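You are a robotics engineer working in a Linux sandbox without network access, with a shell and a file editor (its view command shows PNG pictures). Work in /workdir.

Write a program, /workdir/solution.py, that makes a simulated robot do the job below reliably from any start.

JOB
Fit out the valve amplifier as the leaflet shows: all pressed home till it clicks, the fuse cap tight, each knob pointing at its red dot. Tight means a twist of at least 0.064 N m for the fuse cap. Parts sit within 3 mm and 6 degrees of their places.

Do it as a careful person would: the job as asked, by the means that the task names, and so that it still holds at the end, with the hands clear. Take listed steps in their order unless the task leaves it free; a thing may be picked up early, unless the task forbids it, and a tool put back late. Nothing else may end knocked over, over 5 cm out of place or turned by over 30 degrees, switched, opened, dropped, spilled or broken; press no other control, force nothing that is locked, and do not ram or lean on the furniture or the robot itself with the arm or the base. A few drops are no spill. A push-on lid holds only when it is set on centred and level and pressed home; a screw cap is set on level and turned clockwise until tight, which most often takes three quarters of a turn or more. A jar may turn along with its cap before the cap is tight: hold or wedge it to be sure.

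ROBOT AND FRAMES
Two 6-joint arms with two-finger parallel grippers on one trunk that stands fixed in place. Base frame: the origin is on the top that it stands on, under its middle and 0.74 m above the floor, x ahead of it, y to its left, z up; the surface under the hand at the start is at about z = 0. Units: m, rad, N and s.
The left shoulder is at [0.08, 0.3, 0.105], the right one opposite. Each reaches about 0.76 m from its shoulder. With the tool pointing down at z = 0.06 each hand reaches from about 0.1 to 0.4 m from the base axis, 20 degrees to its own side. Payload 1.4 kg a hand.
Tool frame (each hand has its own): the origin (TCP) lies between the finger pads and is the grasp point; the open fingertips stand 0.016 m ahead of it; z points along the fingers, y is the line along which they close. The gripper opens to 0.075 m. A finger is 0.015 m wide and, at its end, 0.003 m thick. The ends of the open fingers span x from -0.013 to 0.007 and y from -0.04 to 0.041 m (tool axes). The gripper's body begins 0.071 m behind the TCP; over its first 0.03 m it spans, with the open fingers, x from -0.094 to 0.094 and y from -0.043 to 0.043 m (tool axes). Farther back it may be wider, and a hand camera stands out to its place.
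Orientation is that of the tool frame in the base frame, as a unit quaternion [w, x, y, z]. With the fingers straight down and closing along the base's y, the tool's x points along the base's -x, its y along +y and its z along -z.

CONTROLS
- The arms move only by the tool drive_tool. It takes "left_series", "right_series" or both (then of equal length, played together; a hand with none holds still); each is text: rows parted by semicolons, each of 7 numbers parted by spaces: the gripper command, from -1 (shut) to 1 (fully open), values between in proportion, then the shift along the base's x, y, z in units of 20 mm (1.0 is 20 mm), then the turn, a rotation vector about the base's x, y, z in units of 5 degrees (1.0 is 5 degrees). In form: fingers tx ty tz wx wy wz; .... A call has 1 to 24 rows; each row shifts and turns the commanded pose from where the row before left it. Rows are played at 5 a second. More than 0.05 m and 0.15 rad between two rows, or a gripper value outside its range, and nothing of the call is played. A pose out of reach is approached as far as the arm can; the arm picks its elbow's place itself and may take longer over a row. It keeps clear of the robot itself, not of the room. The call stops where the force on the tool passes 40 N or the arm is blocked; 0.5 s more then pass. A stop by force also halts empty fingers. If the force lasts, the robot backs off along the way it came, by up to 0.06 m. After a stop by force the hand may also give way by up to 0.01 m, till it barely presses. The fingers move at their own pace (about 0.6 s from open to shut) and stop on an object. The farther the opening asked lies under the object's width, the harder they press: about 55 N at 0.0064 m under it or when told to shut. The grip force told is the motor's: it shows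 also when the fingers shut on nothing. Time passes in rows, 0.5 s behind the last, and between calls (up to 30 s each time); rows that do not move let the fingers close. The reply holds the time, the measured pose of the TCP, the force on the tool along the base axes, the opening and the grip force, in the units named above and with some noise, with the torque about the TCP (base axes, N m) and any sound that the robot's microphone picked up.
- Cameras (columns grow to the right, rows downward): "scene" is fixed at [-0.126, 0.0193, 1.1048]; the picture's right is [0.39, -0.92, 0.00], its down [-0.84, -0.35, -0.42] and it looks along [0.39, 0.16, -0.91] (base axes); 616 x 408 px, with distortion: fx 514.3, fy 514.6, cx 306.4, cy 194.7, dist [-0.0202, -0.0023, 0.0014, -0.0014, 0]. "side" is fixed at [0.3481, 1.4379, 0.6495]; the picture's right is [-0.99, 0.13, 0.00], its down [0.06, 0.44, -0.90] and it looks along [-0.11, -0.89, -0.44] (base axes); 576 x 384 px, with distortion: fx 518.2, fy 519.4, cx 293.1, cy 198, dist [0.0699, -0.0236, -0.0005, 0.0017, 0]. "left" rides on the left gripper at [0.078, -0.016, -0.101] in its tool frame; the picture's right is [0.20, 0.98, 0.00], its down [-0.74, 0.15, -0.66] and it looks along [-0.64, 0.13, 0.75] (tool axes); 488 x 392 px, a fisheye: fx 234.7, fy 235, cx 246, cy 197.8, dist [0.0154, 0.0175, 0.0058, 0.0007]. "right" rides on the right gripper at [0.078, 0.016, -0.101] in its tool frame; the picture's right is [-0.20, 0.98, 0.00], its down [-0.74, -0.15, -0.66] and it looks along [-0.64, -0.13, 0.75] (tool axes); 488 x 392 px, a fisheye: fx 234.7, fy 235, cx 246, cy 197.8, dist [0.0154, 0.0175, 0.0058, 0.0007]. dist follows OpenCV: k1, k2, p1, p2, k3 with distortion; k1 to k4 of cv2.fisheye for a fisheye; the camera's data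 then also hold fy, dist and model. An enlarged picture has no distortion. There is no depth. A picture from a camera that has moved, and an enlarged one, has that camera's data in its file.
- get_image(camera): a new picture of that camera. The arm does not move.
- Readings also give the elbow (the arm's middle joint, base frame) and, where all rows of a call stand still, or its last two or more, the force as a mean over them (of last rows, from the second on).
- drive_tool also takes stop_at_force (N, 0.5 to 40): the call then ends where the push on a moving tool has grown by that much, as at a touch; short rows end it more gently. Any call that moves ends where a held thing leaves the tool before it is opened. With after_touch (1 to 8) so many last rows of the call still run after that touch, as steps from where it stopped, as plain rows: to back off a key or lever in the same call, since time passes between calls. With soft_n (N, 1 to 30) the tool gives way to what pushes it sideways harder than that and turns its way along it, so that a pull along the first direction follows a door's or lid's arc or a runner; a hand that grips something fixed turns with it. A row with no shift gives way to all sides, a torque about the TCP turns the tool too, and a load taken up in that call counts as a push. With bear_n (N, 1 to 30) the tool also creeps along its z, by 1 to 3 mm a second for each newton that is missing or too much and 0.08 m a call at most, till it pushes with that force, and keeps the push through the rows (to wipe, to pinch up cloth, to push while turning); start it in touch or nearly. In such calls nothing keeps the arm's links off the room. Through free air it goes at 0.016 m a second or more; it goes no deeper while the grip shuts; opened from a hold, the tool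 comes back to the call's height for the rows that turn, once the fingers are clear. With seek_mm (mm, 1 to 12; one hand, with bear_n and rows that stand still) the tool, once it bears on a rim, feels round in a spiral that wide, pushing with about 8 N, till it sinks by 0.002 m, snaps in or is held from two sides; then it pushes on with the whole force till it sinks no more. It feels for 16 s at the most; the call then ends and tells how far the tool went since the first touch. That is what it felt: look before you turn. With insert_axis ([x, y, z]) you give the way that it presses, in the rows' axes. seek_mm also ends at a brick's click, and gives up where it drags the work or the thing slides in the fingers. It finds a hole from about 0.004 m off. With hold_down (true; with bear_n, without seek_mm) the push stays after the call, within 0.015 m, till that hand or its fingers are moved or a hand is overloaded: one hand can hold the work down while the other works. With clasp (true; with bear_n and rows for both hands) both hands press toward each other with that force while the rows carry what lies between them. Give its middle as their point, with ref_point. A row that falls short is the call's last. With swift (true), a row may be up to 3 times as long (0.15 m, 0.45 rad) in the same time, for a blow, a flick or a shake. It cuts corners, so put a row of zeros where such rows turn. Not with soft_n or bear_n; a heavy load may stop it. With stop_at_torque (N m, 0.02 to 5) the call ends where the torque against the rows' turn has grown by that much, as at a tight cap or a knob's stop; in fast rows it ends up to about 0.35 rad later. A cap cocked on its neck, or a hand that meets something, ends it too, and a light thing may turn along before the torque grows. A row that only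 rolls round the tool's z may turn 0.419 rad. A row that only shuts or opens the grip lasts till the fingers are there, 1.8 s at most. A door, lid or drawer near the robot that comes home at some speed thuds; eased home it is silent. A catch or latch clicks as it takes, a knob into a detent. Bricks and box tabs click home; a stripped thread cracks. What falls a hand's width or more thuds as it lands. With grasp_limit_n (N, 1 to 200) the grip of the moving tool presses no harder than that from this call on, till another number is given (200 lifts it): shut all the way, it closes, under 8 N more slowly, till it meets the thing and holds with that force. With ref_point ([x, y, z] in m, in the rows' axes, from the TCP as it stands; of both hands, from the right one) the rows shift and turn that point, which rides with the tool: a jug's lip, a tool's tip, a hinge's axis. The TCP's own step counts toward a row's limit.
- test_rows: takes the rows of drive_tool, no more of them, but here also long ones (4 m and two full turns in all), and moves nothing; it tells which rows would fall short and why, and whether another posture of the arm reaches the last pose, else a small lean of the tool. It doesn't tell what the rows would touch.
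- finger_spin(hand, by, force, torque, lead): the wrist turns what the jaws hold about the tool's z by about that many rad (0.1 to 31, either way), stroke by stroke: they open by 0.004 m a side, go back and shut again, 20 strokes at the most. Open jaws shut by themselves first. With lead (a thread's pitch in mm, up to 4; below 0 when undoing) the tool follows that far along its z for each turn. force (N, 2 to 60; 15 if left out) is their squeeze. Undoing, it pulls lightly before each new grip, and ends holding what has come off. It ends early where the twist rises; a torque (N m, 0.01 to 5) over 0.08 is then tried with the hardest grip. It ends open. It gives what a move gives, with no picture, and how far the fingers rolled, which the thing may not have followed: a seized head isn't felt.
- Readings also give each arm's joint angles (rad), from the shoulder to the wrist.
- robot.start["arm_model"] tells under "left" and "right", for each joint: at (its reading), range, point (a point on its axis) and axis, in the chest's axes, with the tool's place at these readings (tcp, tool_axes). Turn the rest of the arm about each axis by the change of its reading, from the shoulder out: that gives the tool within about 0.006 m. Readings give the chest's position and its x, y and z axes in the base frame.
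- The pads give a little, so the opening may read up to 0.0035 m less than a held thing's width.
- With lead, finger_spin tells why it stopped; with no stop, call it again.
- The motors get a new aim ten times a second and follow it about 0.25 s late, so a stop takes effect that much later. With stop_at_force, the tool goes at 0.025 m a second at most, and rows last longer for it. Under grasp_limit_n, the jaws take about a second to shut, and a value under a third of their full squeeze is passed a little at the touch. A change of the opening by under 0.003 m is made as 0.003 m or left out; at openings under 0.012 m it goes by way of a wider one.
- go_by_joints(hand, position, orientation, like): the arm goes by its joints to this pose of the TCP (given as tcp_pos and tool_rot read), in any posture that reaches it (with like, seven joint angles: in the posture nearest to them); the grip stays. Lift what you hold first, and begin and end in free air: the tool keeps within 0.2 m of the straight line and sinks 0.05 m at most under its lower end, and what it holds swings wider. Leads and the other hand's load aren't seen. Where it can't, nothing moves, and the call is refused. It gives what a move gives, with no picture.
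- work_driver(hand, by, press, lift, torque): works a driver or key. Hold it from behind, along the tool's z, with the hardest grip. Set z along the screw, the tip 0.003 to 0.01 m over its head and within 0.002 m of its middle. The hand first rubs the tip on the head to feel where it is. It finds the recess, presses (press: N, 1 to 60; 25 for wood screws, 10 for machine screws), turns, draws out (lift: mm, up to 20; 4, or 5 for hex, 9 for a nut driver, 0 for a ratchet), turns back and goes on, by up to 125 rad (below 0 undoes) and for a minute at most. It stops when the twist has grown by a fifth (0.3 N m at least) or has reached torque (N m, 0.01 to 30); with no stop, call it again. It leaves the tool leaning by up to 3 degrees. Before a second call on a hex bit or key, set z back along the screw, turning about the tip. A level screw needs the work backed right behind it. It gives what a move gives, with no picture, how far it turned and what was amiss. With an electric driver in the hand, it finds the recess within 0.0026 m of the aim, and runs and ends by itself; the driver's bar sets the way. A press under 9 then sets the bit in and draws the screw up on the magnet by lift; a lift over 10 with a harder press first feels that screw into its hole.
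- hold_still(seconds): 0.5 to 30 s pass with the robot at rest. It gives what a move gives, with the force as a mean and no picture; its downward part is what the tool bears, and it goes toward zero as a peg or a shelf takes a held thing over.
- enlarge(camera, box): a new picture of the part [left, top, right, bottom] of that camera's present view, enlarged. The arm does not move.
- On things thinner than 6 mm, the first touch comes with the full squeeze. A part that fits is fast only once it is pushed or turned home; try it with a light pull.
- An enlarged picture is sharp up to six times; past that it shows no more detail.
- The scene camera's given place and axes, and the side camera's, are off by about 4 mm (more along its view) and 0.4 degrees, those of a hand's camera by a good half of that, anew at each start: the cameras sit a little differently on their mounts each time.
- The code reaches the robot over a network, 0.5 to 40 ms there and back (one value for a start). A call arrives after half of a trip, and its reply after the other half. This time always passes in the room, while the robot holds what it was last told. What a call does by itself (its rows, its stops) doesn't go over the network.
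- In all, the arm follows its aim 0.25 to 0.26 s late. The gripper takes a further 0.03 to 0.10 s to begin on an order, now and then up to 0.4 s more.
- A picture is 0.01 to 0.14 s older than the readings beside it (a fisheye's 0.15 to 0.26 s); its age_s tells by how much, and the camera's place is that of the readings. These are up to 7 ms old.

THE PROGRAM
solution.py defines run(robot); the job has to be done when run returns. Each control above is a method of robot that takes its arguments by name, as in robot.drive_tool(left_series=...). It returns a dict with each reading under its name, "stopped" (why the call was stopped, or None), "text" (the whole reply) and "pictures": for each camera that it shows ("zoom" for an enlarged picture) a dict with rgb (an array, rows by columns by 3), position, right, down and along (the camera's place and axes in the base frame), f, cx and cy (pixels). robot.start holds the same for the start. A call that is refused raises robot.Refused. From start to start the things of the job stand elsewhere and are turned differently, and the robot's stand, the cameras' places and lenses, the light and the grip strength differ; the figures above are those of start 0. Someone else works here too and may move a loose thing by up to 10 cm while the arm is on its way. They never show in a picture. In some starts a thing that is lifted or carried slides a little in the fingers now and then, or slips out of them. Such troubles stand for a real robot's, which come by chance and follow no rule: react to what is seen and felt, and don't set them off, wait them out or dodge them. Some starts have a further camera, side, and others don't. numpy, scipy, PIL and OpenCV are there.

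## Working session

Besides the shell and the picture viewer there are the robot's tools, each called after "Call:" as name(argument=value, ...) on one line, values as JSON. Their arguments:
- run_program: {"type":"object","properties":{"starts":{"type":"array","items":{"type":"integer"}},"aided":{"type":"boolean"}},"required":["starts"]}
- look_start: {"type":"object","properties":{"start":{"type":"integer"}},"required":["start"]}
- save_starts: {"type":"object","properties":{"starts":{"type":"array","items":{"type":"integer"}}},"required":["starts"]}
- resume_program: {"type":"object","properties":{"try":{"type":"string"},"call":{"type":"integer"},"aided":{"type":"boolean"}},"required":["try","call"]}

Start 0 reads:
time: 0.0
left_tcp_pos: [0.3975, 0.2967, 0.1131]
left_tool_rot: [-0.011, 0.001, 1.0, -0.002]
left_contact_force: [0.1, -0.4, -0.1]
left_ft_torque: [-0.01, 0.01, 0.01]
left_gripper_width: 0.075
left_finger_force: 0.0
left_joint angles: [0.007, 0.449, 0.0, 1.325, 1.389, 1.566, 0.007]
left_elbow: [0.1939, 0.2991, 0.3431]
right_tcp_pos: [0.3971, -0.2969, 0.1204]
right_tool_rot: [-0.017, 0.0, 1.0, 0.002]
right_contact_force: [1.1, -0.8, -0.5]
right_ft_torque: [0.0, -0.01, 0.0]
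right_gripper_width: 0.075
right_finger_force: 0.0
right_joint angles: [0.007, 0.461, 0.0, 1.281, 1.433, 1.567, 0.007]
right_elbow: [0.197, -0.2989, 0.3411]
chest position: [0.0, -0.0001, 0.105]
chest axes: [[1.0, 0.0, 0.0], [0.0, 1.0, 0.0], [0.0, 0.0, 1.0]]
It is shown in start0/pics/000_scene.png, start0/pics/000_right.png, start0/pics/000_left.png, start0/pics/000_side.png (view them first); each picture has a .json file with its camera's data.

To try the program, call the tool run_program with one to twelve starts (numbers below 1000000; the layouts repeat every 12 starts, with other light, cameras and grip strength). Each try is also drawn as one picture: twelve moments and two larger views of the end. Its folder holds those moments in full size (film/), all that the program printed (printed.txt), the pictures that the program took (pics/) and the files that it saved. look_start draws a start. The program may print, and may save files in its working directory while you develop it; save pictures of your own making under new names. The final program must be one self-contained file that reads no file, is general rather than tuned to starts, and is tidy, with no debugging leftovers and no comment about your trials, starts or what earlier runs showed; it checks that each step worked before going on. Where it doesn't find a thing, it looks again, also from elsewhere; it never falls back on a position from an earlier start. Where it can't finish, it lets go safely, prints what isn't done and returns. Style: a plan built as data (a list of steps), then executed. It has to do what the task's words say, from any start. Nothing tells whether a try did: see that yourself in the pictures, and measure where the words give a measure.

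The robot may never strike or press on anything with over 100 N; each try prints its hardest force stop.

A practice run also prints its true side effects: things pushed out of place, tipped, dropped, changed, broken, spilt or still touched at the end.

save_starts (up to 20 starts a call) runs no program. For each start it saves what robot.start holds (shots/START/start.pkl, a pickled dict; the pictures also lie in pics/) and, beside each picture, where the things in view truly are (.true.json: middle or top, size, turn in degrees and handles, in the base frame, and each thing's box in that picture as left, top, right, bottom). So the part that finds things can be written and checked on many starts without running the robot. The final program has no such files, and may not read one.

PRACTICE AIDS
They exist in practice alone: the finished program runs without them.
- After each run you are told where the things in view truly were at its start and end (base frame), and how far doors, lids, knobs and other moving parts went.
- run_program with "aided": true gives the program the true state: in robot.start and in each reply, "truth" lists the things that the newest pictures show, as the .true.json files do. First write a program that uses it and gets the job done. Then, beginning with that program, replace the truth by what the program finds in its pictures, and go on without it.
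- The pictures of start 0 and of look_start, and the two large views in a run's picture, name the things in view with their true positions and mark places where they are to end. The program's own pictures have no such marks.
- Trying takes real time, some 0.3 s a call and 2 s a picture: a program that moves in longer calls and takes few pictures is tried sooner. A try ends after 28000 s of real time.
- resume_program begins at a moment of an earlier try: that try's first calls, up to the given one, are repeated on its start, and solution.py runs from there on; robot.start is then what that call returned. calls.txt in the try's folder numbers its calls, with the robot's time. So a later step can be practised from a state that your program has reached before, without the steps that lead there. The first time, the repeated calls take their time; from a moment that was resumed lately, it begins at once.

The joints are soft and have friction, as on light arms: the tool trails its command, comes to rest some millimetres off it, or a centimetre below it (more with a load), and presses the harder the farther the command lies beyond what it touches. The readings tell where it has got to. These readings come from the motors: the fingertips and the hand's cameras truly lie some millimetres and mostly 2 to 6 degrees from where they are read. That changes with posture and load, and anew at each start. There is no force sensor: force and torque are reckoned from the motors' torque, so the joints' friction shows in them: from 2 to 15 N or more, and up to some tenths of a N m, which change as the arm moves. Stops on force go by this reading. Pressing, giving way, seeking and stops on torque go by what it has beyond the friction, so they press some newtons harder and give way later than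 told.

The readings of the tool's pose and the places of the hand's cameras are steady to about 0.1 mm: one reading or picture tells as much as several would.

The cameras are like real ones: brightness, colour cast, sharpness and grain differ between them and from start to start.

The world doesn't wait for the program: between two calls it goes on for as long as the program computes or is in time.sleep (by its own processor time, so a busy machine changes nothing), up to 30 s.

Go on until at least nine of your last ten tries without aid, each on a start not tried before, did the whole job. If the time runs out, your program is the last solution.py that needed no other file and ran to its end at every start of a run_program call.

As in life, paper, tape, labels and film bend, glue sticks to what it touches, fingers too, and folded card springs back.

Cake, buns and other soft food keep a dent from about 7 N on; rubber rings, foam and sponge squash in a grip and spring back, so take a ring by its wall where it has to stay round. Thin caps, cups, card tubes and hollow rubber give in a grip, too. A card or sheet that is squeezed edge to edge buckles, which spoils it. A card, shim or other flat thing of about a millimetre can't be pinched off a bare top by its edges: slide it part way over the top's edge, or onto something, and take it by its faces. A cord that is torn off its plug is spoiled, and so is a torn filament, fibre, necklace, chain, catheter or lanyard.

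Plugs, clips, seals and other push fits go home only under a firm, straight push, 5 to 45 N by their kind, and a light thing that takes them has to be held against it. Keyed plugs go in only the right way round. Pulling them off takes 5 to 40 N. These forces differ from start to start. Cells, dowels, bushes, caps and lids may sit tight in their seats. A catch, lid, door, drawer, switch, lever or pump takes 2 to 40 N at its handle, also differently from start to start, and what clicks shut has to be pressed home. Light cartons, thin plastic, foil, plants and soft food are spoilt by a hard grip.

```bash
cd /workdir; ls -laR . | head -50; cat start0/pics/*.json; nproc; free -g; python3 -V
```

```text
.:
total 16
drwxr-xr-x  4 agent agent 4096 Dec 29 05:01 .
drwxr-xr-x 22 root  root  4096 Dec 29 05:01 ..
drwxr-xr-x  2 agent agent 4096 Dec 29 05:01 pics
drwxr-xr-x  3 agent agent 4096 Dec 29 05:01 start0

./pics:
total 8
drwxr-xr-x 2 agent agent 4096 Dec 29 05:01 .
drwxr-xr-x 4 agent agent 4096 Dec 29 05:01 ..

./start0:
total 12
drwxr-xr-x 3 agent agent 4096 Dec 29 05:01 .
drwxr-xr-x 4 agent agent 4096 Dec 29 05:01 ..
drwxr-xr-x 2 agent agent 4096 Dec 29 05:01 pics

./start0/pics:
total 1252
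drwxr-xr-x 2 agent agent   4096 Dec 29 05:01 .
drwxr-xr-x 3 agent agent   4096 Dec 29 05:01 ..
-rw-r--r-- 1 agent agent    271 Jan  1  1970 000_left.json
-rw-r--r-- 1 agent agent 271266 Jan  1  1970 000_left.png
-rw-r--r-- 1 agent agent    273 Jan  1  1970 000_right.json
-rw-r--r-- 1 agent agent 248091 Jan  1  1970 000_right.png
-rw-r--r-- 1 agent agent    278 Jan  1  1970 000_scene.json
-rw-r--r-- 1 agent agent 421874 Jan  1  1970 000_scene.png
-rw-r--r-- 1 agent agent    276 Jan  1  1970 000_side.json
-rw-r--r-- 1 agent agent 310809 Jan  1  1970 000_side.png
{"position": [0.3212, 0.2816, 0.2156], "right": [-0.2019, 0.9794, 0.0001], "down": [0.752, 0.155, 0.6406], "along": [0.6274, 0.1294, -0.7679], "f": 234.7, "cx": 246.0, "cy": 197.8, "fy": 235.0, "dist": [0.0154, 0.0175, 0.0058, 0.0007], "model": "fisheye", "age_s": 0.165}{"position": [0.3234, -0.2818, 0.2234], "right": [0.2032, 0.9792, -0.0038], "down": [0.76, -0.1553, 0.631], "along": [0.6173, -0.1311, -0.7758], "f": 234.7, "cx": 246.0, "cy": 197.8, "fy": 235.0, "dist": [0.0154, 0.0175, 0.0058, 0.0007], "model": "fisheye", "age_s": 0.181}{"position": [-0.126, 0.0193, 1.1048], "right": [0.3856, -0.9227, 0.0], "down": [-0.8359, -0.3493, -0.4235], "along": [0.3907, 0.1633, -0.9059], "f": 514.3, "cx": 306.4, "cy": 194.7, "fy": 514.6, "dist": [-0.0202, -0.0023, 0.0014, -0.0014, 0], "model": "radial", "age_s": 0.028}{"position": [0.3481, 1.4379, 0.6495], "right": [-0.9921, 0.1251, 0.0], "down": [0.0555, 0.4404, -0.8961], "along": [-0.1121, -0.889, -0.4439], "f": 518.2, "cx": 293.1, "cy": 198.0, "fy": 519.4, "dist": [0.0699, -0.0236, -0.0005, 0.0017, 0], "model": "radial", "age_s": 0.037}2
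               total        used        free      shared  buff/cache   available
Mem:               3           0           3           0           0           3
Swap:              0           0           0
Python 3.13.15
```

View /workdir/start0/pics/000_scene.png

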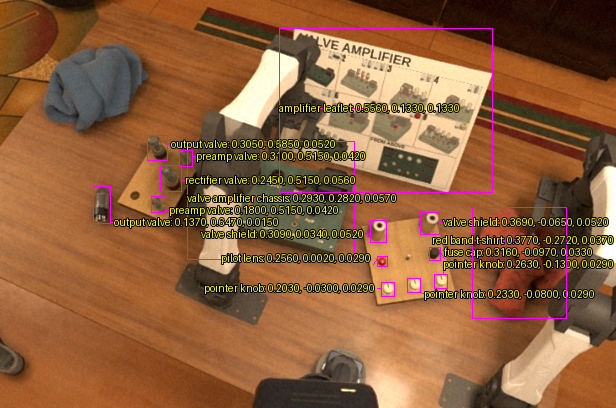

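View /workdir/start0/pics/000_right.png

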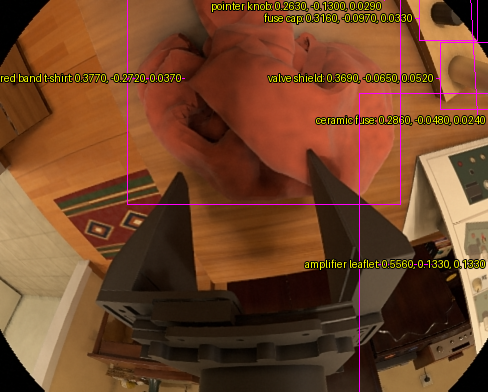

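View /workdir/start0/pics/000_left.png

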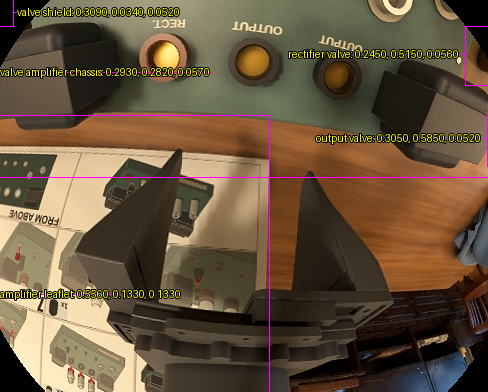

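View /workdir/start0/pics/000_side.png

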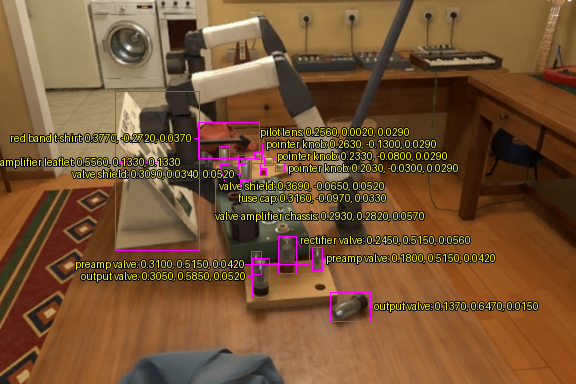

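Call:
save_starts(starts=[0,1,2,3,4,5,6,7,8,9,10,11])

```text
shots/0: start.pkl, pics/000_scene.true.json, pics/000_right.true.json, pics/000_left.true.json, pics/000_side.true.json
shots/1: start.pkl, pics/000_scene.true.json, pics/000_right.true.json, pics/000_left.true.json, pics/000_side.true.json
shots/2: start.pkl, pics/000_scene.true.json, pics/000_right.true.json, pics/000_left.true.json, pics/000_side.true.json
shots/3: start.pkl, pics/000_scene.true.json, pics/000_right.true.json, pics/000_left.true.json, pics/000_side.true.json
shots/4: start.pkl, pics/000_scene.true.json, pics/000_right.true.json, pics/000_left.true.json, pics/000_side.true.json
shots/5: start.pkl, pics/000_scene.true.json, pics/000_right.true.json, pics/000_left.true.json, pics/000_side.true.json
shots/6: start.pkl, pics/000_scene.true.json, pics/000_right.true.json, pics/000_left.true.json, pics/000_side.true.json
shots/7: start.pkl, pics/000_scene.true.json, pics/000_right.true.json, pics/000_left.true.json, pics/000_side.true.json
shots/8: start.pkl, pics/000_scene.true.json, pics/000_right.true.json, pics/000_left.true.json, pics/000_side.true.json
shots/9: start.pkl, pics/000_scene.true.json, pics/000_right.true.json, pics/000_left.true.json, pics/000_side.true.json
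shots/10: start.pkl, pics/000_scene.true.json, pics/000_right.true.json, pics/000_left.true.json, pics/000_side.true.json
shots/11: start.pkl, pics/000_scene.true.json, pics/000_right.true.json, pics/000_left.true.json, pics/000_side.true.json
```

```bash
cd /workdir; ls shots/0/pics; cat shots/0/pics/000_scene.true.json; python3 -c "
import pickle
d=pickle.load(open('shots/0/start.pkl','rb'))
for k,v in d.items():
    if k=='pictures':
        for c,p in v.items(): print(c,{a:(b if a!='rgb' else b.shape) for a,b in p.items()})
    else: print(k,v)
"; pip list 2>/dev/null
```

```text
000_left.json
000_left.png
000_left.true.json
000_right.json
000_right.png
000_right.true.json
000_scene.json
000_scene.png
000_scene.true.json
000_side.json
000_side.png
000_side.true.json
{"time_s": 0.0, "things": [{"name": "valve amplifier chassis", "centre": [0.293, 0.282, 0.057], "size": [0.34, 0.18, 0.114], "yaw": -83.0, "tilt": 0, "foot_top_z": [0.0, 0.114], "box": [187, 141, 354, 259]}, {"name": "ceramic fuse", "centre": [0.286, -0.048, 0.024], "size": [0.006, 0.006, 0.032], "yaw": -59.0, "tilt": 0, "foot_top_z": [0.008, 0.04]}, {"name": "output valve", "centre": [0.137, 0.647, 0.015], "size": [0.032, 0.032, 0.085], "yaw": -55.0, "tilt": 91, "foot_top_z": [-0.004, 0.035], "box": [93, 186, 110, 223]}, {"name": "output valve", "centre": [0.305, 0.585, 0.052], "size": [0.032, 0.032, 0.085], "yaw": -90.0, "tilt": 0, "foot_top_z": [0.01, 0.095], "box": [147, 135, 167, 160]}, {"name": "rectifier valve", "centre": [0.245, 0.515, 0.056], "size": [0.037, 0.037, 0.092], "yaw": -90.0, "tilt": 0, "foot_top_z": [0.01, 0.102], "box": [160, 165, 181, 191]}, {"name": "preamp valve", "centre": [0.18, 0.515, 0.042], "size": [0.021, 0.021, 0.057], "yaw": -90.0, "tilt": 0, "foot_top_z": [0.013, 0.07],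 "box": [151, 196, 165, 212]}, {"name": "valve shield", "centre": [0.309, 0.034, 0.052], "size": [0.028, 0.028, 0.064], "yaw": -59.0, "tilt": 0, "foot_top_z": [0.02, 0.084], "box": [370, 220, 386, 242]}, {"name": "preamp valve", "centre": [0.31, 0.515, 0.042], "size": [0.021, 0.021, 0.057], "yaw": -90.0, "tilt": 0, "foot_top_z": [0.013, 0.07], "box": [179, 150, 192, 166]}, {"name": "valve shield", "centre": [0.369, -0.065, 0.052], "size": [0.028, 0.028, 0.064], "yaw": -59.0, "tilt": 0, "foot_top_z": [0.02, 0.084], "box": [420, 212, 439, 234]}, {"name": "pointer knob", "centre": [0.203, -0.03, 0.029], "size": [0.024, 0.024, 0.018], "yaw": -59.0, "tilt": 0, "foot_top_z": [0.02, 0.038], "box": [381, 282, 394, 296]}, {"name": "pointer knob", "centre": [0.233, -0.08, 0.029], "size": [0.024, 0.024, 0.018], "yaw": -59.0, "tilt": 0, "foot_top_z": [0.02, 0.038], "box": [407, 278, 420, 292]}, {"name": "pointer knob", "centre": [0.263, -0.13, 0.029], "size": [0.024, 0.024, 0.018], "yaw": -59.0, "tilt": 0, "foot_top_z": [0.02, 0.038], "box": [434, 274, 447, 288]}, {"name": "fuse cap", "centre": [0.316, -0.097, 0.033], "size": [0.021, 0.021, 0.025], "yaw": -59.0, "tilt": 0, "foot_top_z": [0.02, 0.045], "box": [429, 247, 440, 260]}, {"name": "pilot lens", "centre": [0.256, 0.002, 0.029], "size": [0.018, 0.018, 0.017], "yaw": -59.0, "tilt": 0, "foot_top_z": [0.02, 0.037], "box": [377, 256, 387, 266]}, {"name": "red band t-shirt", "centre": [0.377, -0.272, 0.037], "corners": [[0.417, -0.176, 0.07], [0.251, -0.286, 0.005], [0.345, -0.384, 0.003], [0.459, -0.263, 0.067]], "top_z": 0.105, "own_corners": [[0.436, -0.247, 0.001], [0.386, -0.294, 0.001], [0.271, -0.261, 0.006], [0.351, -0.232, 0.001]], "lies_open": 0.17, "neck": [0.363, -0.255, 0.073], "box": [472, 207, 566, 318]}, {"name": "amplifier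 leaflet", "centre": [0.556, 0.133, 0.133], "size": [0.42, 0.193, 0.265], "yaw": -84.0, "tilt": 0, "foot_top_z": [0.0, 0.265], "box": [279, 28, 492, 192]}]}stopped None
text time: 0.0
left_tcp_pos: [0.3975, 0.2967, 0.1131]
left_tool_rot: [-0.011, 0.001, 1.0, -0.002]
left_contact_force: [0.1, -0.4, -0.1]
left_ft_torque: [-0.01, 0.01, 0.01]
left_gripper_width: 0.075
left_finger_force: 0.0
left_joint angles: [0.007, 0.449, 0.0, 1.325, 1.389, 1.566, 0.007]
left_elbow: [0.1939, 0.2991, 0.3431]
right_tcp_pos: [0.3971, -0.2969, 0.1204]
right_tool_rot: [-0.017, 0.0, 1.0, 0.002]
right_contact_force: [1.1, -0.8, -0.5]
right_ft_torque: [0.0, -0.01, 0.0]
right_gripper_width: 0.075
right_finger_force: 0.0
right_joint angles: [0.007, 0.461, 0.0, 1.281, 1.433, 1.567, 0.007]
right_elbow: [0.197, -0.2989, 0.3411]
chest position: [0.0, -0.0001, 0.105]
chest axes: [[1.0, 0.0, 0.0], [0.0, 1.0, 0.0], [0.0, 0.0, 1.0]]
time 0.0
left_tcp_pos [0.3975, 0.2967, 0.1131]
left_tool_rot [-0.011, 0.001, 1.0, -0.002]
left_contact_force [0.1, -0.4, -0.1]
left_ft_torque [-0.01, 0.01, 0.01]
left_gripper_width 0.075
left_finger_force 0.0
left_joint angles [0.007, 0.449, 0.0, 1.325, 1.389, 1.566, 0.007]
left_elbow [0.1939, 0.2991, 0.3431]
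right_tcp_pos [0.3971, -0.2969, 0.1204]
right_tool_rot [-0.017, 0.0, 1.0, 0.002]
right_contact_force [1.1, -0.8, -0.5]
right_ft_torque [0.0, -0.01, 0.0]
right_gripper_width 0.075
right_finger_force 0.0
right_joint angles [0.007, 0.461, 0.0, 1.281, 1.433, 1.567, 0.007]
right_elbow [0.197, -0.2989, 0.3411]
chest position [0.0, -0.0001, 0.105]
chest axes [[1.0, 0.0, 0.0], [0.0, 1.0, 0.0], [0.0, 0.0, 1.0]]
scene {'position': array([-0.126 ,  0.0193,  1.1048]), 'right': array([ 0.3856, -0.9227,  0.    ]), 'down': array([-0.8359, -0.3493, -0.4235]), 'along': array([ 0.3907,  0.1633, -0.9059]), 'f': 514.3, 'cx': 306.4, 'cy': 194.7, 'fy': 514.6, 'dist': array([-0.0202, -0.0023,  0.0014, -0.0014,  0.    ]), 'model': 'radial', 'age_s': 0.028, 'rgb': (408, 616, 3)}
right {'position': array([ 0.3234, -0.2818,  0.2234]), 'right': array([ 0.2032,  0.9792, -0.0038]), 'down': array([ 0.76  , -0.1553,  0.631 ]), 'along': array([ 0.6173, -0.1311, -0.7758]), 'f': 234.7, 'cx': 246.0, 'cy': 197.8, 'fy': 235.0, 'dist': array([0.0154, 0.0175, 0.0058, 0.0007]), 'model': 'fisheye', 'age_s': 0.181, 'rgb': (392, 488, 3)}
left {'position': array([0.3212, 0.2816, 0.2156]), 'right': array([-2.019e-01,  9.794e-01,  1.000e-04]), 'down': array([0.752 , 0.155 , 0.6406]), 'along': array([ 0.6274,  0.1294, -0.7679]), 'f': 234.7, 'cx': 246.0, 'cy': 197.8, 'fy': 235.0, 'dist': array([0.0154, 0.0175, 0.0058, 0.0007]), 'model': 'fisheye', 'age_s': 0.165, 'rgb': (392, 488, 3)}
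side {'position': array([0.3481, 1.4379, 0.6495]), 'right': array([-0.9921,  0.1251,  0.    ]), 'down': array([ 0.0555,  0.4404, -0.8961]), 'along': array([-0.1121, -0.889 , -0.4439]), 'f': 518.2, 'cx': 293.1, 'cy': 198.0, 'fy': 519.4, 'dist': array([ 0.0699, -0.0236, -0.0005,  0.0017,  0.    ]), 'model': 'radial', 'age_s': 0.037, 'rgb': (384, 576, 3)}
arm_model {'left': {'at': [0.00716, 0.44803, 0.0, 1.3254, 1.38858, 1.56626, 0.00611], 'range': [[-2.58309, 3.01942], [-1.53589, 2.05949], [0.0, 0.0], [0.03491, 3.05433], [-1.53589, 1.53589], [0.03491, 3.10669], [-2.05949, 2.05949]], 'point': [[0.06, 0.3, -0.0409], [0.08, 0.2998, 0.0], [0.08, 0.2998, 0.0], [0.1943, 0.299, 0.238], [0.4464, 0.2972, 0.2475], [0.4844, 0.297, 0.1727], [0.4442, 0.2971, 0.1382]], 'axis': [[0.0, 0.0, -1.0], [0.0072, 1.0, 0.0], [0.0, 0.0, 0.0], [0.0072, 1.0, 0.0], [0.0072, 1.0, 0.0], [0.9998, -0.0072, -0.0204], [0.0204, 0.0043, 0.9998]], 'slides': [False, False, False, False, False, False, False], 'tcp': [0.3975, 0.2966, 0.0081], 'tool_axes': [[-0.9998, 0.001, 0.0204], [0.0009, 1.0, -0.0044], [-0.0204, -0.0043, -0.9998]]}, 'right': {'at': [0.00663, 0.46094, 0.0, 1.2802, 1.43361, 1.56748, 0.00681], 'range': [[-2.58309, 3.01942], [-1.53589, 2.05949], [0.0, 0.0], [0.03491, 3.05433], [-1.53589, 1.53589], [0.03491, 3.10669], [-2.05949, 2.05949]], 'point': [[0.06, -0.3, -0.0409], [0.08, -0.2998, 0.0], [0.08, -0.2998, 0.0], [0.1974, -0.2991, 0.2365], [0.449, -0.2974, 0.2541], [0.4861, -0.2972, 0.1788], [0.4454, -0.2973, 0.1448]], 'axis': [[0.0, 0.0, 1.0], [-0.0067, 1.0, 0.0], [0.0, 0.0, 0.0], [-0.0067, 1.0, 0.0], [-0.0067, 1.0, 0.0], [-0.9994, -0.0067, 0.0333], [-0.0333, 0.0031, -0.9994]], 'slides': [False, False, False, False, False, False, False], 'tcp': [0.3971, -0.2969, 0.0154], 'tool_axes': [[-0.9994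, 0.0001, 0.0333], [0.0002, 1.0, 0.0031], [-0.0333, 0.0031, -0.9994]]}}
```

```bash
cd /workdir; python3 -c "
from PIL import Image
import numpy as np
for j in range(2):
    W=Image.new('RGB',(616*3,408*2+60))
    for i in range(6):
        im=Image.open(f'shots/{j*6+i}/pics/000_scene.png'); print(im.size)
        W.paste(im,((i%3)*616,(i//3)*430))
    W.save(f'/tmp/m{j}.png')
"
```

```text
(616, 408)
(616, 408)
(616, 408)
(616, 408)
(616, 408)
(616, 408)
(616, 408)
(616, 408)
(616, 408)
(616, 408)
(616, 408)
(616, 408)
```

View /tmp/m0.png

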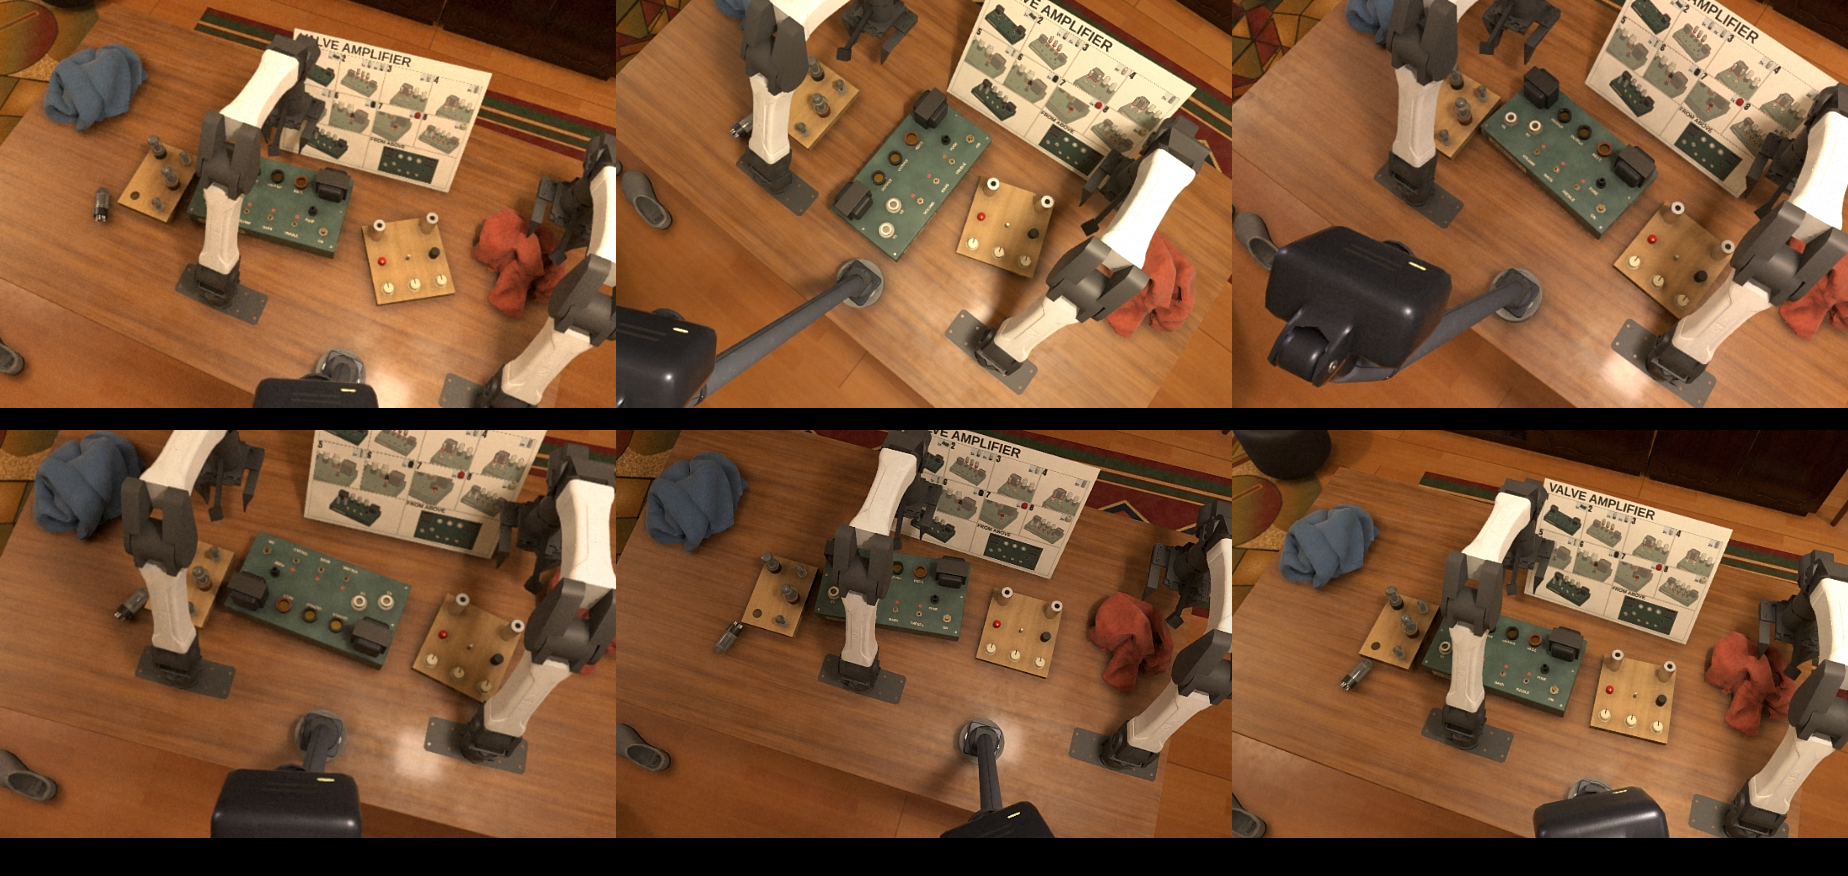

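View /tmp/m1.png

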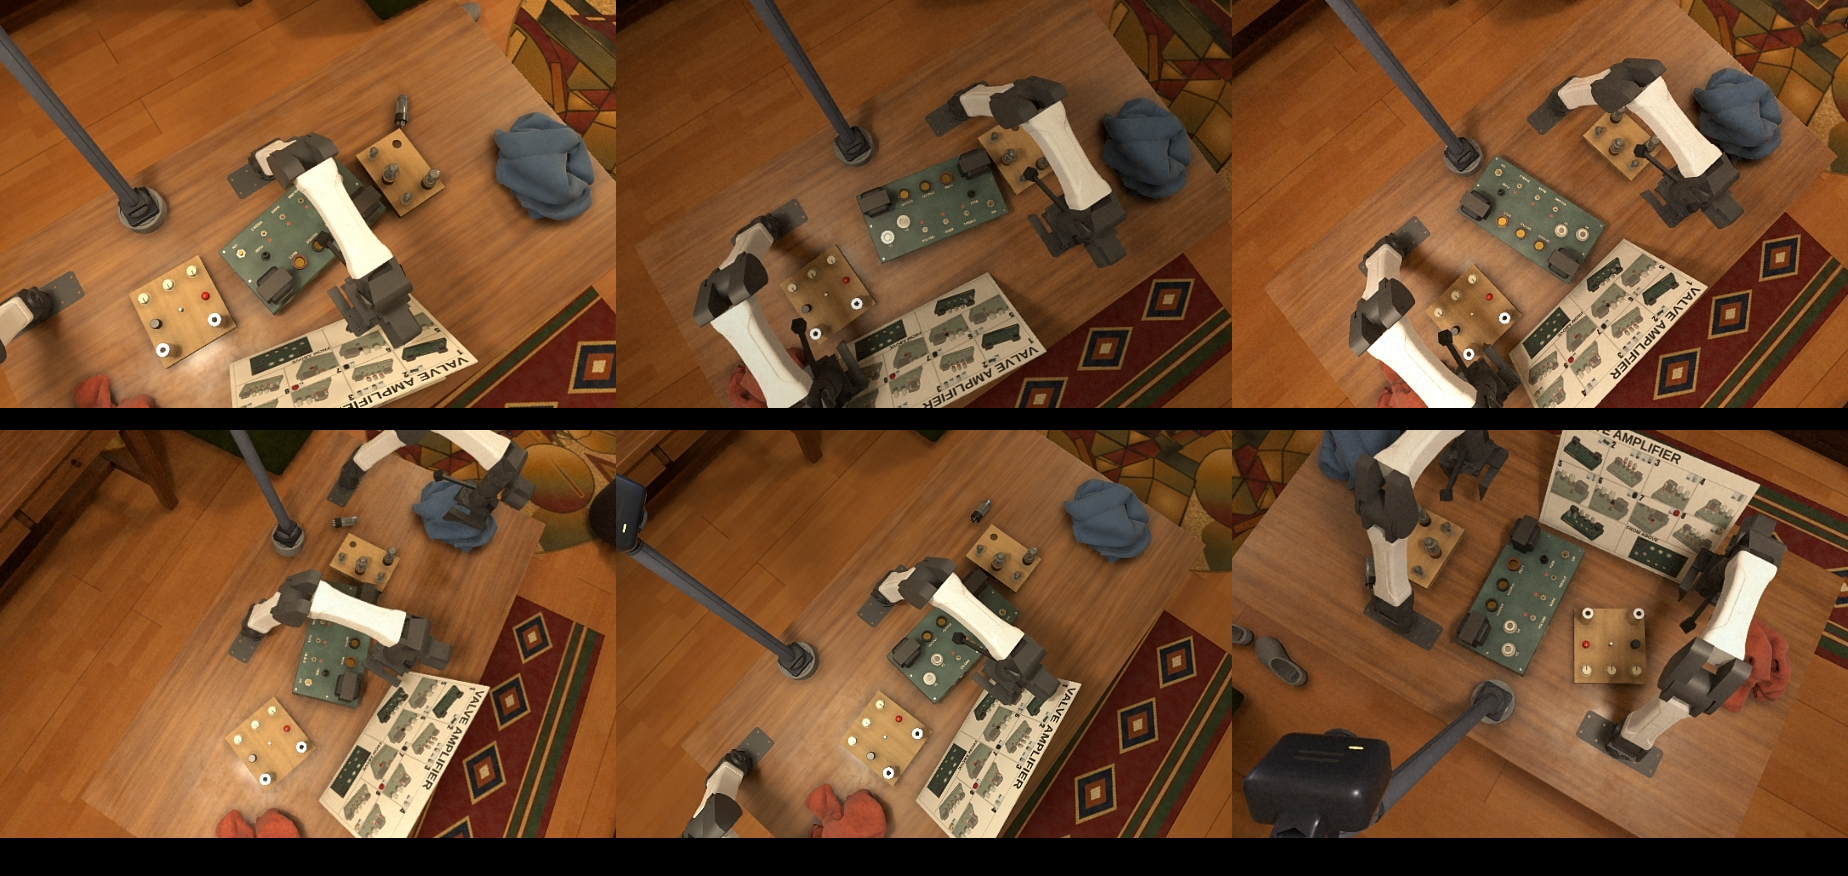

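```bash
cd /workdir; python3 -c "
import json,glob
for s in range(12):
    T={}
    print('start',s)
    seen=set()
    for f in sorted(glob.glob(f'shots/{s}/pics/*.true.json')):
        for t in json.load(open(f))['things']:
            k=(t['name'],tuple(t['centre']))
            if k in seen: continue
            seen.add(k); T[k]=t
    for k in sorted(T):
        t=T[k]; print('  ',t['name'][:18],t['centre'],t.get('yaw'),t.get('tilt'), t.get('size') if s==1 or 'chassis' in k[0] else '')
" | head -150; python3 -c "import cv2,scipy,numpy;print(cv2.__version__,scipy.__version__,numpy.__version__)"; python3 -c "import torch"; python3 -c "import sklearn"; python3 -c "import matplotlib"; python3 -c "import mujoco"; which gcc g++ cc
```

```text
start 0
   amplifier leaflet [0.556, 0.133, 0.133] -84.0 0 
   ceramic fuse [0.286, -0.048, 0.024] -59.0 0 
   fuse cap [0.316, -0.097, 0.033] -59.0 0 
   output valve [0.137, 0.647, 0.015] -55.0 91 
   output valve [0.305, 0.585, 0.052] -90.0 0 
   pilot lens [0.256, 0.002, 0.029] -59.0 0 
   pointer knob [0.203, -0.03, 0.029] -59.0 0 
   pointer knob [0.233, -0.08, 0.029] -59.0 0 
   pointer knob [0.263, -0.13, 0.029] -59.0 0 
   preamp valve [0.18, 0.515, 0.042] -90.0 0 
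   preamp valve [0.31, 0.515, 0.042] -90.0 0 
   rectifier valve [0.245, 0.515, 0.056] -90.0 0 
   red band t-shirt [0.377, -0.272, 0.037] None None 
   valve amplifier ch [0.293, 0.282, 0.057] -83.0 0 [0.34, 0.18, 0.114]
   valve shield [0.309, 0.034, 0.052] -59.0 0 
   valve shield [0.369, -0.065, 0.052] -59.0 0 
start 1
   ceramic fuse [0.29, -0.169, 0.024] -71.0 0 [0.006, 0.006, 0.032]
   fuse cap [0.309, -0.223, 0.033] -71.0 0 [0.021, 0.021, 0.025]
   output valve [0.116, 0.435, 0.015] -95.0 91 [0.032, 0.032, 0.085]
   output valve [0.305, 0.385, 0.052] -90.0 0 [0.032, 0.032, 0.085]
   pilot lens [0.271, -0.114, 0.029] -71.0 0 [0.018, 0.018, 0.017]
   pointer knob [0.212, -0.134, 0.029] -71.0 0 [0.024, 0.024, 0.018]
   pointer knob [0.231, -0.189, 0.029] -71.0 0 [0.024, 0.024, 0.018]
   pointer knob [0.25, -0.244, 0.029] -71.0 0 [0.024, 0.024, 0.018]
   preamp valve [0.18, 0.315, 0.042] -90.0 0 [0.021, 0.021, 0.057]
   preamp valve [0.31, 0.315, 0.042] -90.0 0 [0.021, 0.021, 0.057]
   rectifier valve [0.245, 0.315, 0.056] -90.0 0 [0.037, 0.037, 0.092]
   red band t-shirt [0.377, -0.473, 0.037] None None None
   valve amplifier ch [0.251, 0.059, 0.057] 0.0 0 [0.34, 0.18, 0.114]
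   valve block [0.245, 0.35, 0.01] -90.0 0 [0.13, 0.18, 0.02]
   valve shield [0.329, -0.094, 0.052] -71.0 0 [0.028, 0.028, 0.064]
   valve shield [0.367, -0.203, 0.052] -71.0 0 [0.028, 0.028, 0.064]
start 2
   ceramic fuse [0.241, -0.215, 0.024] -96.0 0 
   fuse cap [0.235, -0.273, 0.033] -96.0 0 
   output valve [0.185, 0.385, 0.052] -90.0 0 
   output valve [0.305, 0.385, 0.052] -90.0 0 
   pilot lens [0.247, -0.158, 0.029] -96.0 0 
   pointer knob [0.173, -0.267, 0.029] -96.0 0 
   pointer knob [0.179, -0.209, 0.029] -96.0 0 
   pointer knob [0.185, -0.151, 0.029] -96.0 0 
   preamp valve [0.18, 0.315, 0.042] -90.0 0 
   preamp valve [0.31, 0.315, 0.042] -90.0 0 
   rectifier valve [0.245, 0.315, 0.056] -90.0 0 
   red band t-shirt [0.377, -0.473, 0.037] None None 
   valve amplifier ch [0.302, 0.084, 0.057] -99.0 0 [0.34, 0.18, 0.114]
   valve block [0.245, 0.35, 0.01] -90.0 0 
   valve shield [0.297, -0.279, 0.052] -96.0 0 
   valve shield [0.308, -0.164, 0.052] -96.0 0 
start 3
   amplifier parts bo [0.245, -0.25, 0.01] -104.0 0 
   ceramic fuse [0.245, -0.25, 0.024] -104.0 0 
   fuse cap [0.232, -0.306, 0.033] -104.0 0 
   output valve [0.17, 0.448, 0.015] -110.0 91 
   output valve [0.314, 0.376, 0.052] -96.0 0 
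   pilot lens [0.259, -0.193, 0.029] -104.0 0 
   pointer knob [0.171, -0.292, 0.029] -104.0 0 
   pointer knob [0.185, -0.235, 0.029] -104.0 0 
   pointer knob [0.199, -0.179, 0.029] -104.0 0 
   preamp valve [0.182, 0.319, 0.042] -96.0 0 
   preamp valve [0.311, 0.306, 0.042] -96.0 0 
   rectifier valve [0.247, 0.312, 0.056] -96.0 0 
   valve amplifier ch [0.269, 0.071, 0.057] 82.0 0 [0.34, 0.18, 0.114]
   valve block [0.25, 0.347, 0.01] -96.0 0 
   valve shield [0.292, -0.321, 0.052] -104.0 0 
   valve shield [0.319, -0.208, 0.052] -104.0 0 
start 4
   amplifier leaflet [0.527, 0.141, 0.133] -92.0 0 
   ceramic fuse [0.271, -0.025, 0.024] -90.0 0 
   fuse cap [0.271, -0.083, 0.033] -90.0 0 
   output valve [0.06, 0.631, 0.015] 80.0 91 
   output valve [0.255, 0.585, 0.052] -90.0 0 
   pilot lens [0.27, 0.033, 0.029] -90.0 0 
   pointer knob [0.208, 0.033, 0.029] -90.0 0 
   pointer knob [0.209, -0.083, 0.029] -90.0 0 
   pointer knob [0.209, -0.025, 0.029] -90.0 0 
   preamp valve [0.13, 0.515, 0.042] -90.0 0 
   preamp valve [0.26, 0.515, 0.042] -90.0 0 
   rectifier valve [0.195, 0.515, 0.056] -90.0 0 
   red band t-shirt [0.327, -0.273, 0.037] None None 
   valve amplifier ch [0.277, 0.288, 0.057] -83.0 0 [0.34, 0.18, 0.114]
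   valve shield [0.332, 0.034, 0.052] -90.0 0 
   valve shield [0.333, -0.082, 0.052] -90.0 0 
start 5
   amplifier leaflet [0.534, 0.087, 0.133] -92.0 0 
   fuse cap [0.261, -0.088, 0.033] -85.0 0 
   output valve [0.107, 0.595, 0.015] -100.0 91 
   output valve [0.305, 0.585, 0.052] -90.0 0 
   pilot lens [0.252, 0.027, 0.029] -85.0 0 
   pointer knob [0.19, 0.022, 0.029] -85.0 0 
   pointer knob [0.194, -0.036, 0.029] -85.0 0 
   pointer knob [0.199, -0.093, 0.029] -85.0 0 
   preamp valve [0.18, 0.515, 0.042] -90.0 0 
   preamp valve [0.31, 0.515, 0.042] -90.0 0 
   rectifier valve [0.245, 0.515, 0.056] -90.0 0 
   red band t-shirt [0.377, -0.272, 0.037] None None 
   valve amplifier ch [0.252, 0.278, 0.057] -90.0 0 [0.34, 0.18, 0.114]
   valve block [0.245, 0.55, 0.01] -90.0 0 
   valve shield [0.313, 0.032, 0.052] -85.0 0 
   valve shield [0.323, -0.084, 0.052] -85.0 0 
start 6
   amplifier leaflet [0.533, 0.176, 0.133] -103.0 0 
   ceramic fuse [0.243, -0.035, 0.024] -93.0 0 
   fuse cap [0.24, -0.093, 0.033] -93.0 0 
   output valve [0.118, 0.65, 0.015] 56.0 91 
   output valve [0.305, 0.585, 0.052] -90.0 0 
   pilot lens [0.246, 0.023, 0.029] -93.0 0 
   pointer knob [0.179, -0.09, 0.029] -93.0 0 
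   pointer knob [0.181, -0.032, 0.029] -93.0 0 
   pointer knob [0.184, 0.026, 0.029] -93.0 0 
   preamp valve [0.18, 0.515, 0.042] -90.0 0 
   preamp valve [0.31, 0.515, 0.042] -90.0 0 
   rectifier valve [0.245, 0.515, 0.056] -90.0 0 
   red band t-shirt [0.377, -0.272, 0.037] None None 
   valve amplifier ch [0.245, 0.277, 0.057] -80.0 0 [0.34, 0.18, 0.114]
   valve shield [0.302, -0.096, 0.052] -93.0 0 
   valve shield [0.308, 0.02, 0.052] -93.0 0 
start 7
   amplifier parts bo [0.283, -0.254, 0.01] -87.0 0 
   ceramic fuse [0.283, -0.254, 0.024] -87.0 0 
   fuse cap [0.286, -0.312, 0.033] -87.0 0 
   output valve [0.161, 0.449, 0.015] 72.0 91 
   output valve [0.305, 0.385, 0.052] -90.0 0 
   pilot lens [0.28, -0.197, 0.029] -87.0 0 
   pointer knob [0.218, -0.2, 0.029] -87.0 0 
   pointer knob [0.221, -0.258, 0.029] -87.0 0 
   pointer knob [0.224, -0.315, 0.029] -87.0 0 
   preamp valve [0.18, 0.315, 0.042] -90.0 0 
   preamp valve [0.31, 0.315, 0.042] -90.0 0 
   rectifier valve [0.245, 0.315, 0.056] -90.0 0 
   valve amplifier ch [0.24, 0.085, 0.057] 79.0 0 [0.34, 0.18, 0.114]
   valve block [0.245, 0.35, 0.01] -90.0 0 
   valve shield [0.342, -0.193, 0.052] -87.0 0 
   valve shield [0.347, -0.309, 0.052] -87.0 0 
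start 8
   amplifier parts bo [0.324, -0.249, 0.01] -88.0 0 
   ceramic fuse [0.324, -0.249, 0.024] -88.0 0 
   fuse cap [0.326, -0.306, 0.033] -88.0 0 
   output valve [0.198, 0.381, 0.052] -87.0 0 
   output valve [0.317, 0.387, 0.052] -87.0 0 
   pilot lens [0.322, -0.191, 0.029] -88.0 0 
   pointer knob [0.26, -0.193, 0.029] -88.0 0 
   pointer knob [0.262, -0.251, 0.029] -88.0 0 
   pointer knob [0.264, -0.309, 0.029] -88.0 0 
   preamp valve [0.196, 0.311, 0.042] -87.0 0 
   preamp valve [0.326, 0.317, 0.042] -87.0 0 
   rectifier valve [0.261, 0.314, 0.056] -87.0 0 
   valve amplifier ch [0.247, 0.021, 0.057] -166.0 0 [0.34, 0.18, 0.114]
4.12.0 1.16.1 2.3.5Traceback (most recent call last):
  File "<string>", line 1, in <module>
    import torch
ModuleNotFoundError: No module named 'torch'
Traceback (most recent call last):
  File "<string>", line 1, in <module>
    import sklearn
ModuleNotFoundError: No module named 'sklearn'
Traceback (most recent call last):
  File "<string>", line 1, in <module>
    import matplotlib
ModuleNotFoundError: No module named 'matplotlib'
which: no gcc in (/usr/local/sbin:/usr/local/bin:/usr/sbin:/usr/bin:/sbin:/bin)
which: no g++ in (/usr/local/sbin:/usr/local/bin:/usr/sbin:/usr/bin:/sbin:/bin)
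which: no cc in (/usr/local/sbin:/usr/local/bin:/usr/sbin:/usr/bin:/sbin:/bin)
```

```bash
cd /workdir; python3 -c "
import json,glob
for s in range(12):
    T={}
    seen=set()
    for f in sorted(glob.glob(f'shots/{s}/pics/*.true.json')):
        for t in json.load(open(f))['things']:
            k=(t['name'],tuple(t['centre']))
            if k in seen: continue
            seen.add(k); T[k]=t
    print(s,[(k[0][:12],k[1][:2],T[k].get('yaw')) for k in sorted(T) if any(w in k[0] for w in ['chassis','leaflet','ceramic','rectif']) or T[k].get('tilt')], [T[k]['size'] for k in T if 'board' in k[0]])
"
cat > solution.py <<'E'
from PIL import Image
def run(robot):
    r=robot.enlarge(camera='scene',box=[290,20,500,200]); print(r['text']); print({k:v for k,v in r['pictures']['zoom'].items() if k!='rgb'}, r['pictures']['zoom']['rgb'].shape)
    for b in [[290,30,400,110],[390,45,500,125],[290,90,400,170],[370,110,480,200],[350,200,460,310],[110,120,220,230],[240,150,360,260]]:
        r=robot.enlarge(camera='scene',box=b); print(r['pictures']['zoom']['rgb'].shape, r['time'])
    r=robot.enlarge(camera='left',box=[130,10,380,110]);print({k:v for k,v in r['pictures']['zoom'].items() if k!='rgb'}, r['pictures']['zoom']['rgb'].shape)
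    r=robot.enlarge(camera='left',box=[215,20,295,100]);print({k:v for k,v in r['pictures']['zoom'].items() if k!='rgb'}, r['pictures']['zoom']['rgb'].shape)
    r=robot.get_image(camera='left'); print(r.keys(), r['text'])
    r=robot.drive_tool(left_series='1 0 1 2 0 0 0;1 0 1 2 0 0 0'); print(r.keys(), r['text'], r['pictures'].keys())
    print(dir(robot))
E
```

```text
0 [('amplifier le', (0.556, 0.133), -84.0), ('ceramic fuse', (0.286, -0.048), -59.0), ('output valve', (0.137, 0.647), -55.0), ('rectifier va', (0.245, 0.515), -90.0), ('valve amplif', (0.293, 0.282), -83.0)] []
1 [('ceramic fuse', (0.29, -0.169), -71.0), ('output valve', (0.116, 0.435), -95.0), ('rectifier va', (0.245, 0.315), -90.0), ('valve amplif', (0.251, 0.059), 0.0)] []
2 [('ceramic fuse', (0.241, -0.215), -96.0), ('rectifier va', (0.245, 0.315), -90.0), ('valve amplif', (0.302, 0.084), -99.0)] []
3 [('ceramic fuse', (0.245, -0.25), -104.0), ('output valve', (0.17, 0.448), -110.0), ('rectifier va', (0.247, 0.312), -96.0), ('valve amplif', (0.269, 0.071), 82.0)] [[0.17, 0.18, 0.02]]
4 [('amplifier le', (0.527, 0.141), -92.0), ('ceramic fuse', (0.271, -0.025), -90.0), ('output valve', (0.06, 0.631), 80.0), ('rectifier va', (0.195, 0.515), -90.0), ('valve amplif', (0.277, 0.288), -83.0)] []
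5 [('amplifier le', (0.534, 0.087), -92.0), ('output valve', (0.107, 0.595), -100.0), ('rectifier va', (0.245, 0.515), -90.0), ('valve amplif', (0.252, 0.278), -90.0)] []
6 [('amplifier le', (0.533, 0.176), -103.0), ('ceramic fuse', (0.243, -0.035), -93.0), ('output valve', (0.118, 0.65), 56.0), ('rectifier va', (0.245, 0.515), -90.0), ('valve amplif', (0.245, 0.277), -80.0)] []
7 [('ceramic fuse', (0.283, -0.254), -87.0), ('output valve', (0.161, 0.449), 72.0), ('rectifier va', (0.245, 0.315), -90.0), ('valve amplif', (0.24, 0.085), 79.0)] [[0.17, 0.18, 0.02]]
8 [('ceramic fuse', (0.324, -0.249), -88.0), ('rectifier va', (0.261, 0.314), -87.0), ('valve amplif', (0.247, 0.021), -166.0)] [[0.17, 0.18, 0.02]]
9 [('amplifier le', (0.566, -0.413), -95.0), ('ceramic fuse', (0.267, -0.551), -110.0), ('output valve', (0.125, 0.148), -43.0), ('rectifier va', (0.245, 0.015), -90.0), ('valve amplif', (0.291, -0.221), -74.0)] []
10 [('amplifier le', (0.548, 0.144), -84.0), ('ceramic fuse', (0.313, -0.003), -88.0), ('output valve', (0.11, 0.678), 9.0), ('rectifier va', (0.252, 0.563), -89.0), ('valve amplif', (0.286, 0.32), 85.0)] []
11 [('ceramic fuse', (0.25, -0.173), -61.0), ('output valve', (0.123, 0.43), -49.0), ('rectifier va', (0.245, 0.315), -90.0), ('valve amplif', (0.248, 0.069), 3.0)] []
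```

Call:
run_program(starts=[0], aided=true)

```text
start 0: the program crashed; ended at 0 s after 2 calls; force stops 0; side effects: band tee is still touched; picture: runs/002_start0/film.png
truly, at the start (base frame, m): valve amplifier chassis middle [0.293, 0.282, 0.057], turned -83.0 degrees; ceramic fuse middle [0.286, -0.048, 0.024], turned -59.0 degrees; output valve middle [0.137, 0.647, 0.015], turned -55.0 degrees; output valve middle [0.305, 0.585, 0.052], turned -90.0 degrees; rectifier valve middle [0.245, 0.515, 0.056], turned -90.0 degrees; preamp valve middle [0.18, 0.515, 0.042], turned -90.0 degrees; valve shield middle [0.309, 0.034, 0.052], turned -59.0 degrees; preamp valve middle [0.31, 0.515, 0.042], turned -90.0 degrees; valve shield middle [0.369, -0.065, 0.052], turned -59.0 degrees; pointer knob middle [0.203, -0.03, 0.029], turned -59.0 degrees; pointer knob middle [0.233, -0.08, 0.029], turned -59.0 degrees; pointer knob middle [0.263, -0.13, 0.029], turned -59.0 degrees; fuse cap middle [0.316, -0.097, 0.033], turned -59.0 degrees; pilot lens middle [0.256, 0.002, 0.029], turned -59.0 degrees; red band t-shirt middle [0.377, -0.272, 0.037], its own corners (two of the hem, then the upper outer ends) [[0.436, -0.247, 0.001], [0.386, -0.294, 0.001], [0.271, -0.261, 0.006], [0.351, -0.232, 0.001]], the middle of its top edge [0.363, -0.255, 0.073], 17% lying open; amplifier leaflet middle [0.556, 0.133, 0.133], turned -84.0 degrees
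truly, at the end (base frame, m): valve amplifier chassis middle [0.293, 0.282, 0.057], turned -83.0 degrees; ceramic fuse middle [0.286, -0.048, 0.024], turned -59.0 degrees; output valve middle [0.137, 0.647, 0.015], turned -55.0 degrees; output valve middle [0.305, 0.585, 0.052], turned -90.0 degrees; rectifier valve middle [0.245, 0.515, 0.056], turned -90.0 degrees; preamp valve middle [0.18, 0.515, 0.042], turned -90.0 degrees; valve shield middle [0.309, 0.034, 0.052], turned -59.0 degrees; preamp valve middle [0.31, 0.515, 0.042], turned -90.0 degrees; valve shield middle [0.369, -0.065, 0.052], turned -59.0 degrees; pointer knob middle [0.203, -0.03, 0.029], turned -59.0 degrees; pointer knob middle [0.233, -0.08, 0.029], turned -59.0 degrees; pointer knob middle [0.263, -0.13, 0.029], turned -59.0 degrees; fuse cap middle [0.316, -0.097, 0.033], turned -59.0 degrees; pilot lens middle [0.256, 0.002, 0.029], turned -59.0 degrees; red band t-shirt middle [0.377, -0.272, 0.037], its own corners (two of the hem, then the upper outer ends) [[0.436, -0.247, 0.001], [0.386, -0.294, 0.001], [0.271, -0.261, 0.006], [0.351, -0.232, 0.001]], the middle of its top edge [0.363, -0.255, 0.073], 17% lying open; amplifier leaflet middle [0.556, 0.133, 0.133], turned -84.0 degrees
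2.26 times; it has an f, cx and cy of its own
{'position': array([-0.126 ,  0.0193,  1.1048]), 'right': array([ 0.3856, -0.9227,  0.    ]), 'down': array([-0.8359, -0.3493, -0.4235]), 'along': array([ 0.3907,  0.1633, -0.9059]), 'f': 1164.1, 'cx': 105.5, 'cy': 398.5, 'age_s': 0.025} (411, 616, 3)
Traceback (most recent call last):
  File "solution.py", line 5, in run
    r=robot.enlarge(camera='scene',box=b); print(r['pictures']['zoom']['rgb'].shape, r['time'])
                                                                                     ~^^^^^^^^
KeyError: 'time'
```

```bash
cd /workdir; sed -i "s/, r\['time'\])/, r.keys())/" solution.py; ls runs/002_start0 runs/002_start0/*/; cat runs/002_start0/calls.txt
```

```text
runs/002_start0:
calls.txt
film
film.png
pics
printed.txt
solution.py

runs/002_start0/film/:
00_0s.png
01_0s.png
02_0s.png
03_0s.png
04_0s.png
05_0s.png
06_0s.png
07_0s.png
08_0s.png
09_0s.png
10_0s.png
11_0s.png

runs/002_start0/pics/:
000_left.json
000_left.png
000_right.json
000_right.png
000_scene.json
000_scene.png
000_side.json
000_side.png
001_zoom.json
001_zoom.png
002_zoom.json
002_zoom.png
1 0.0 s enlarge
2 0.1 s enlarge
```

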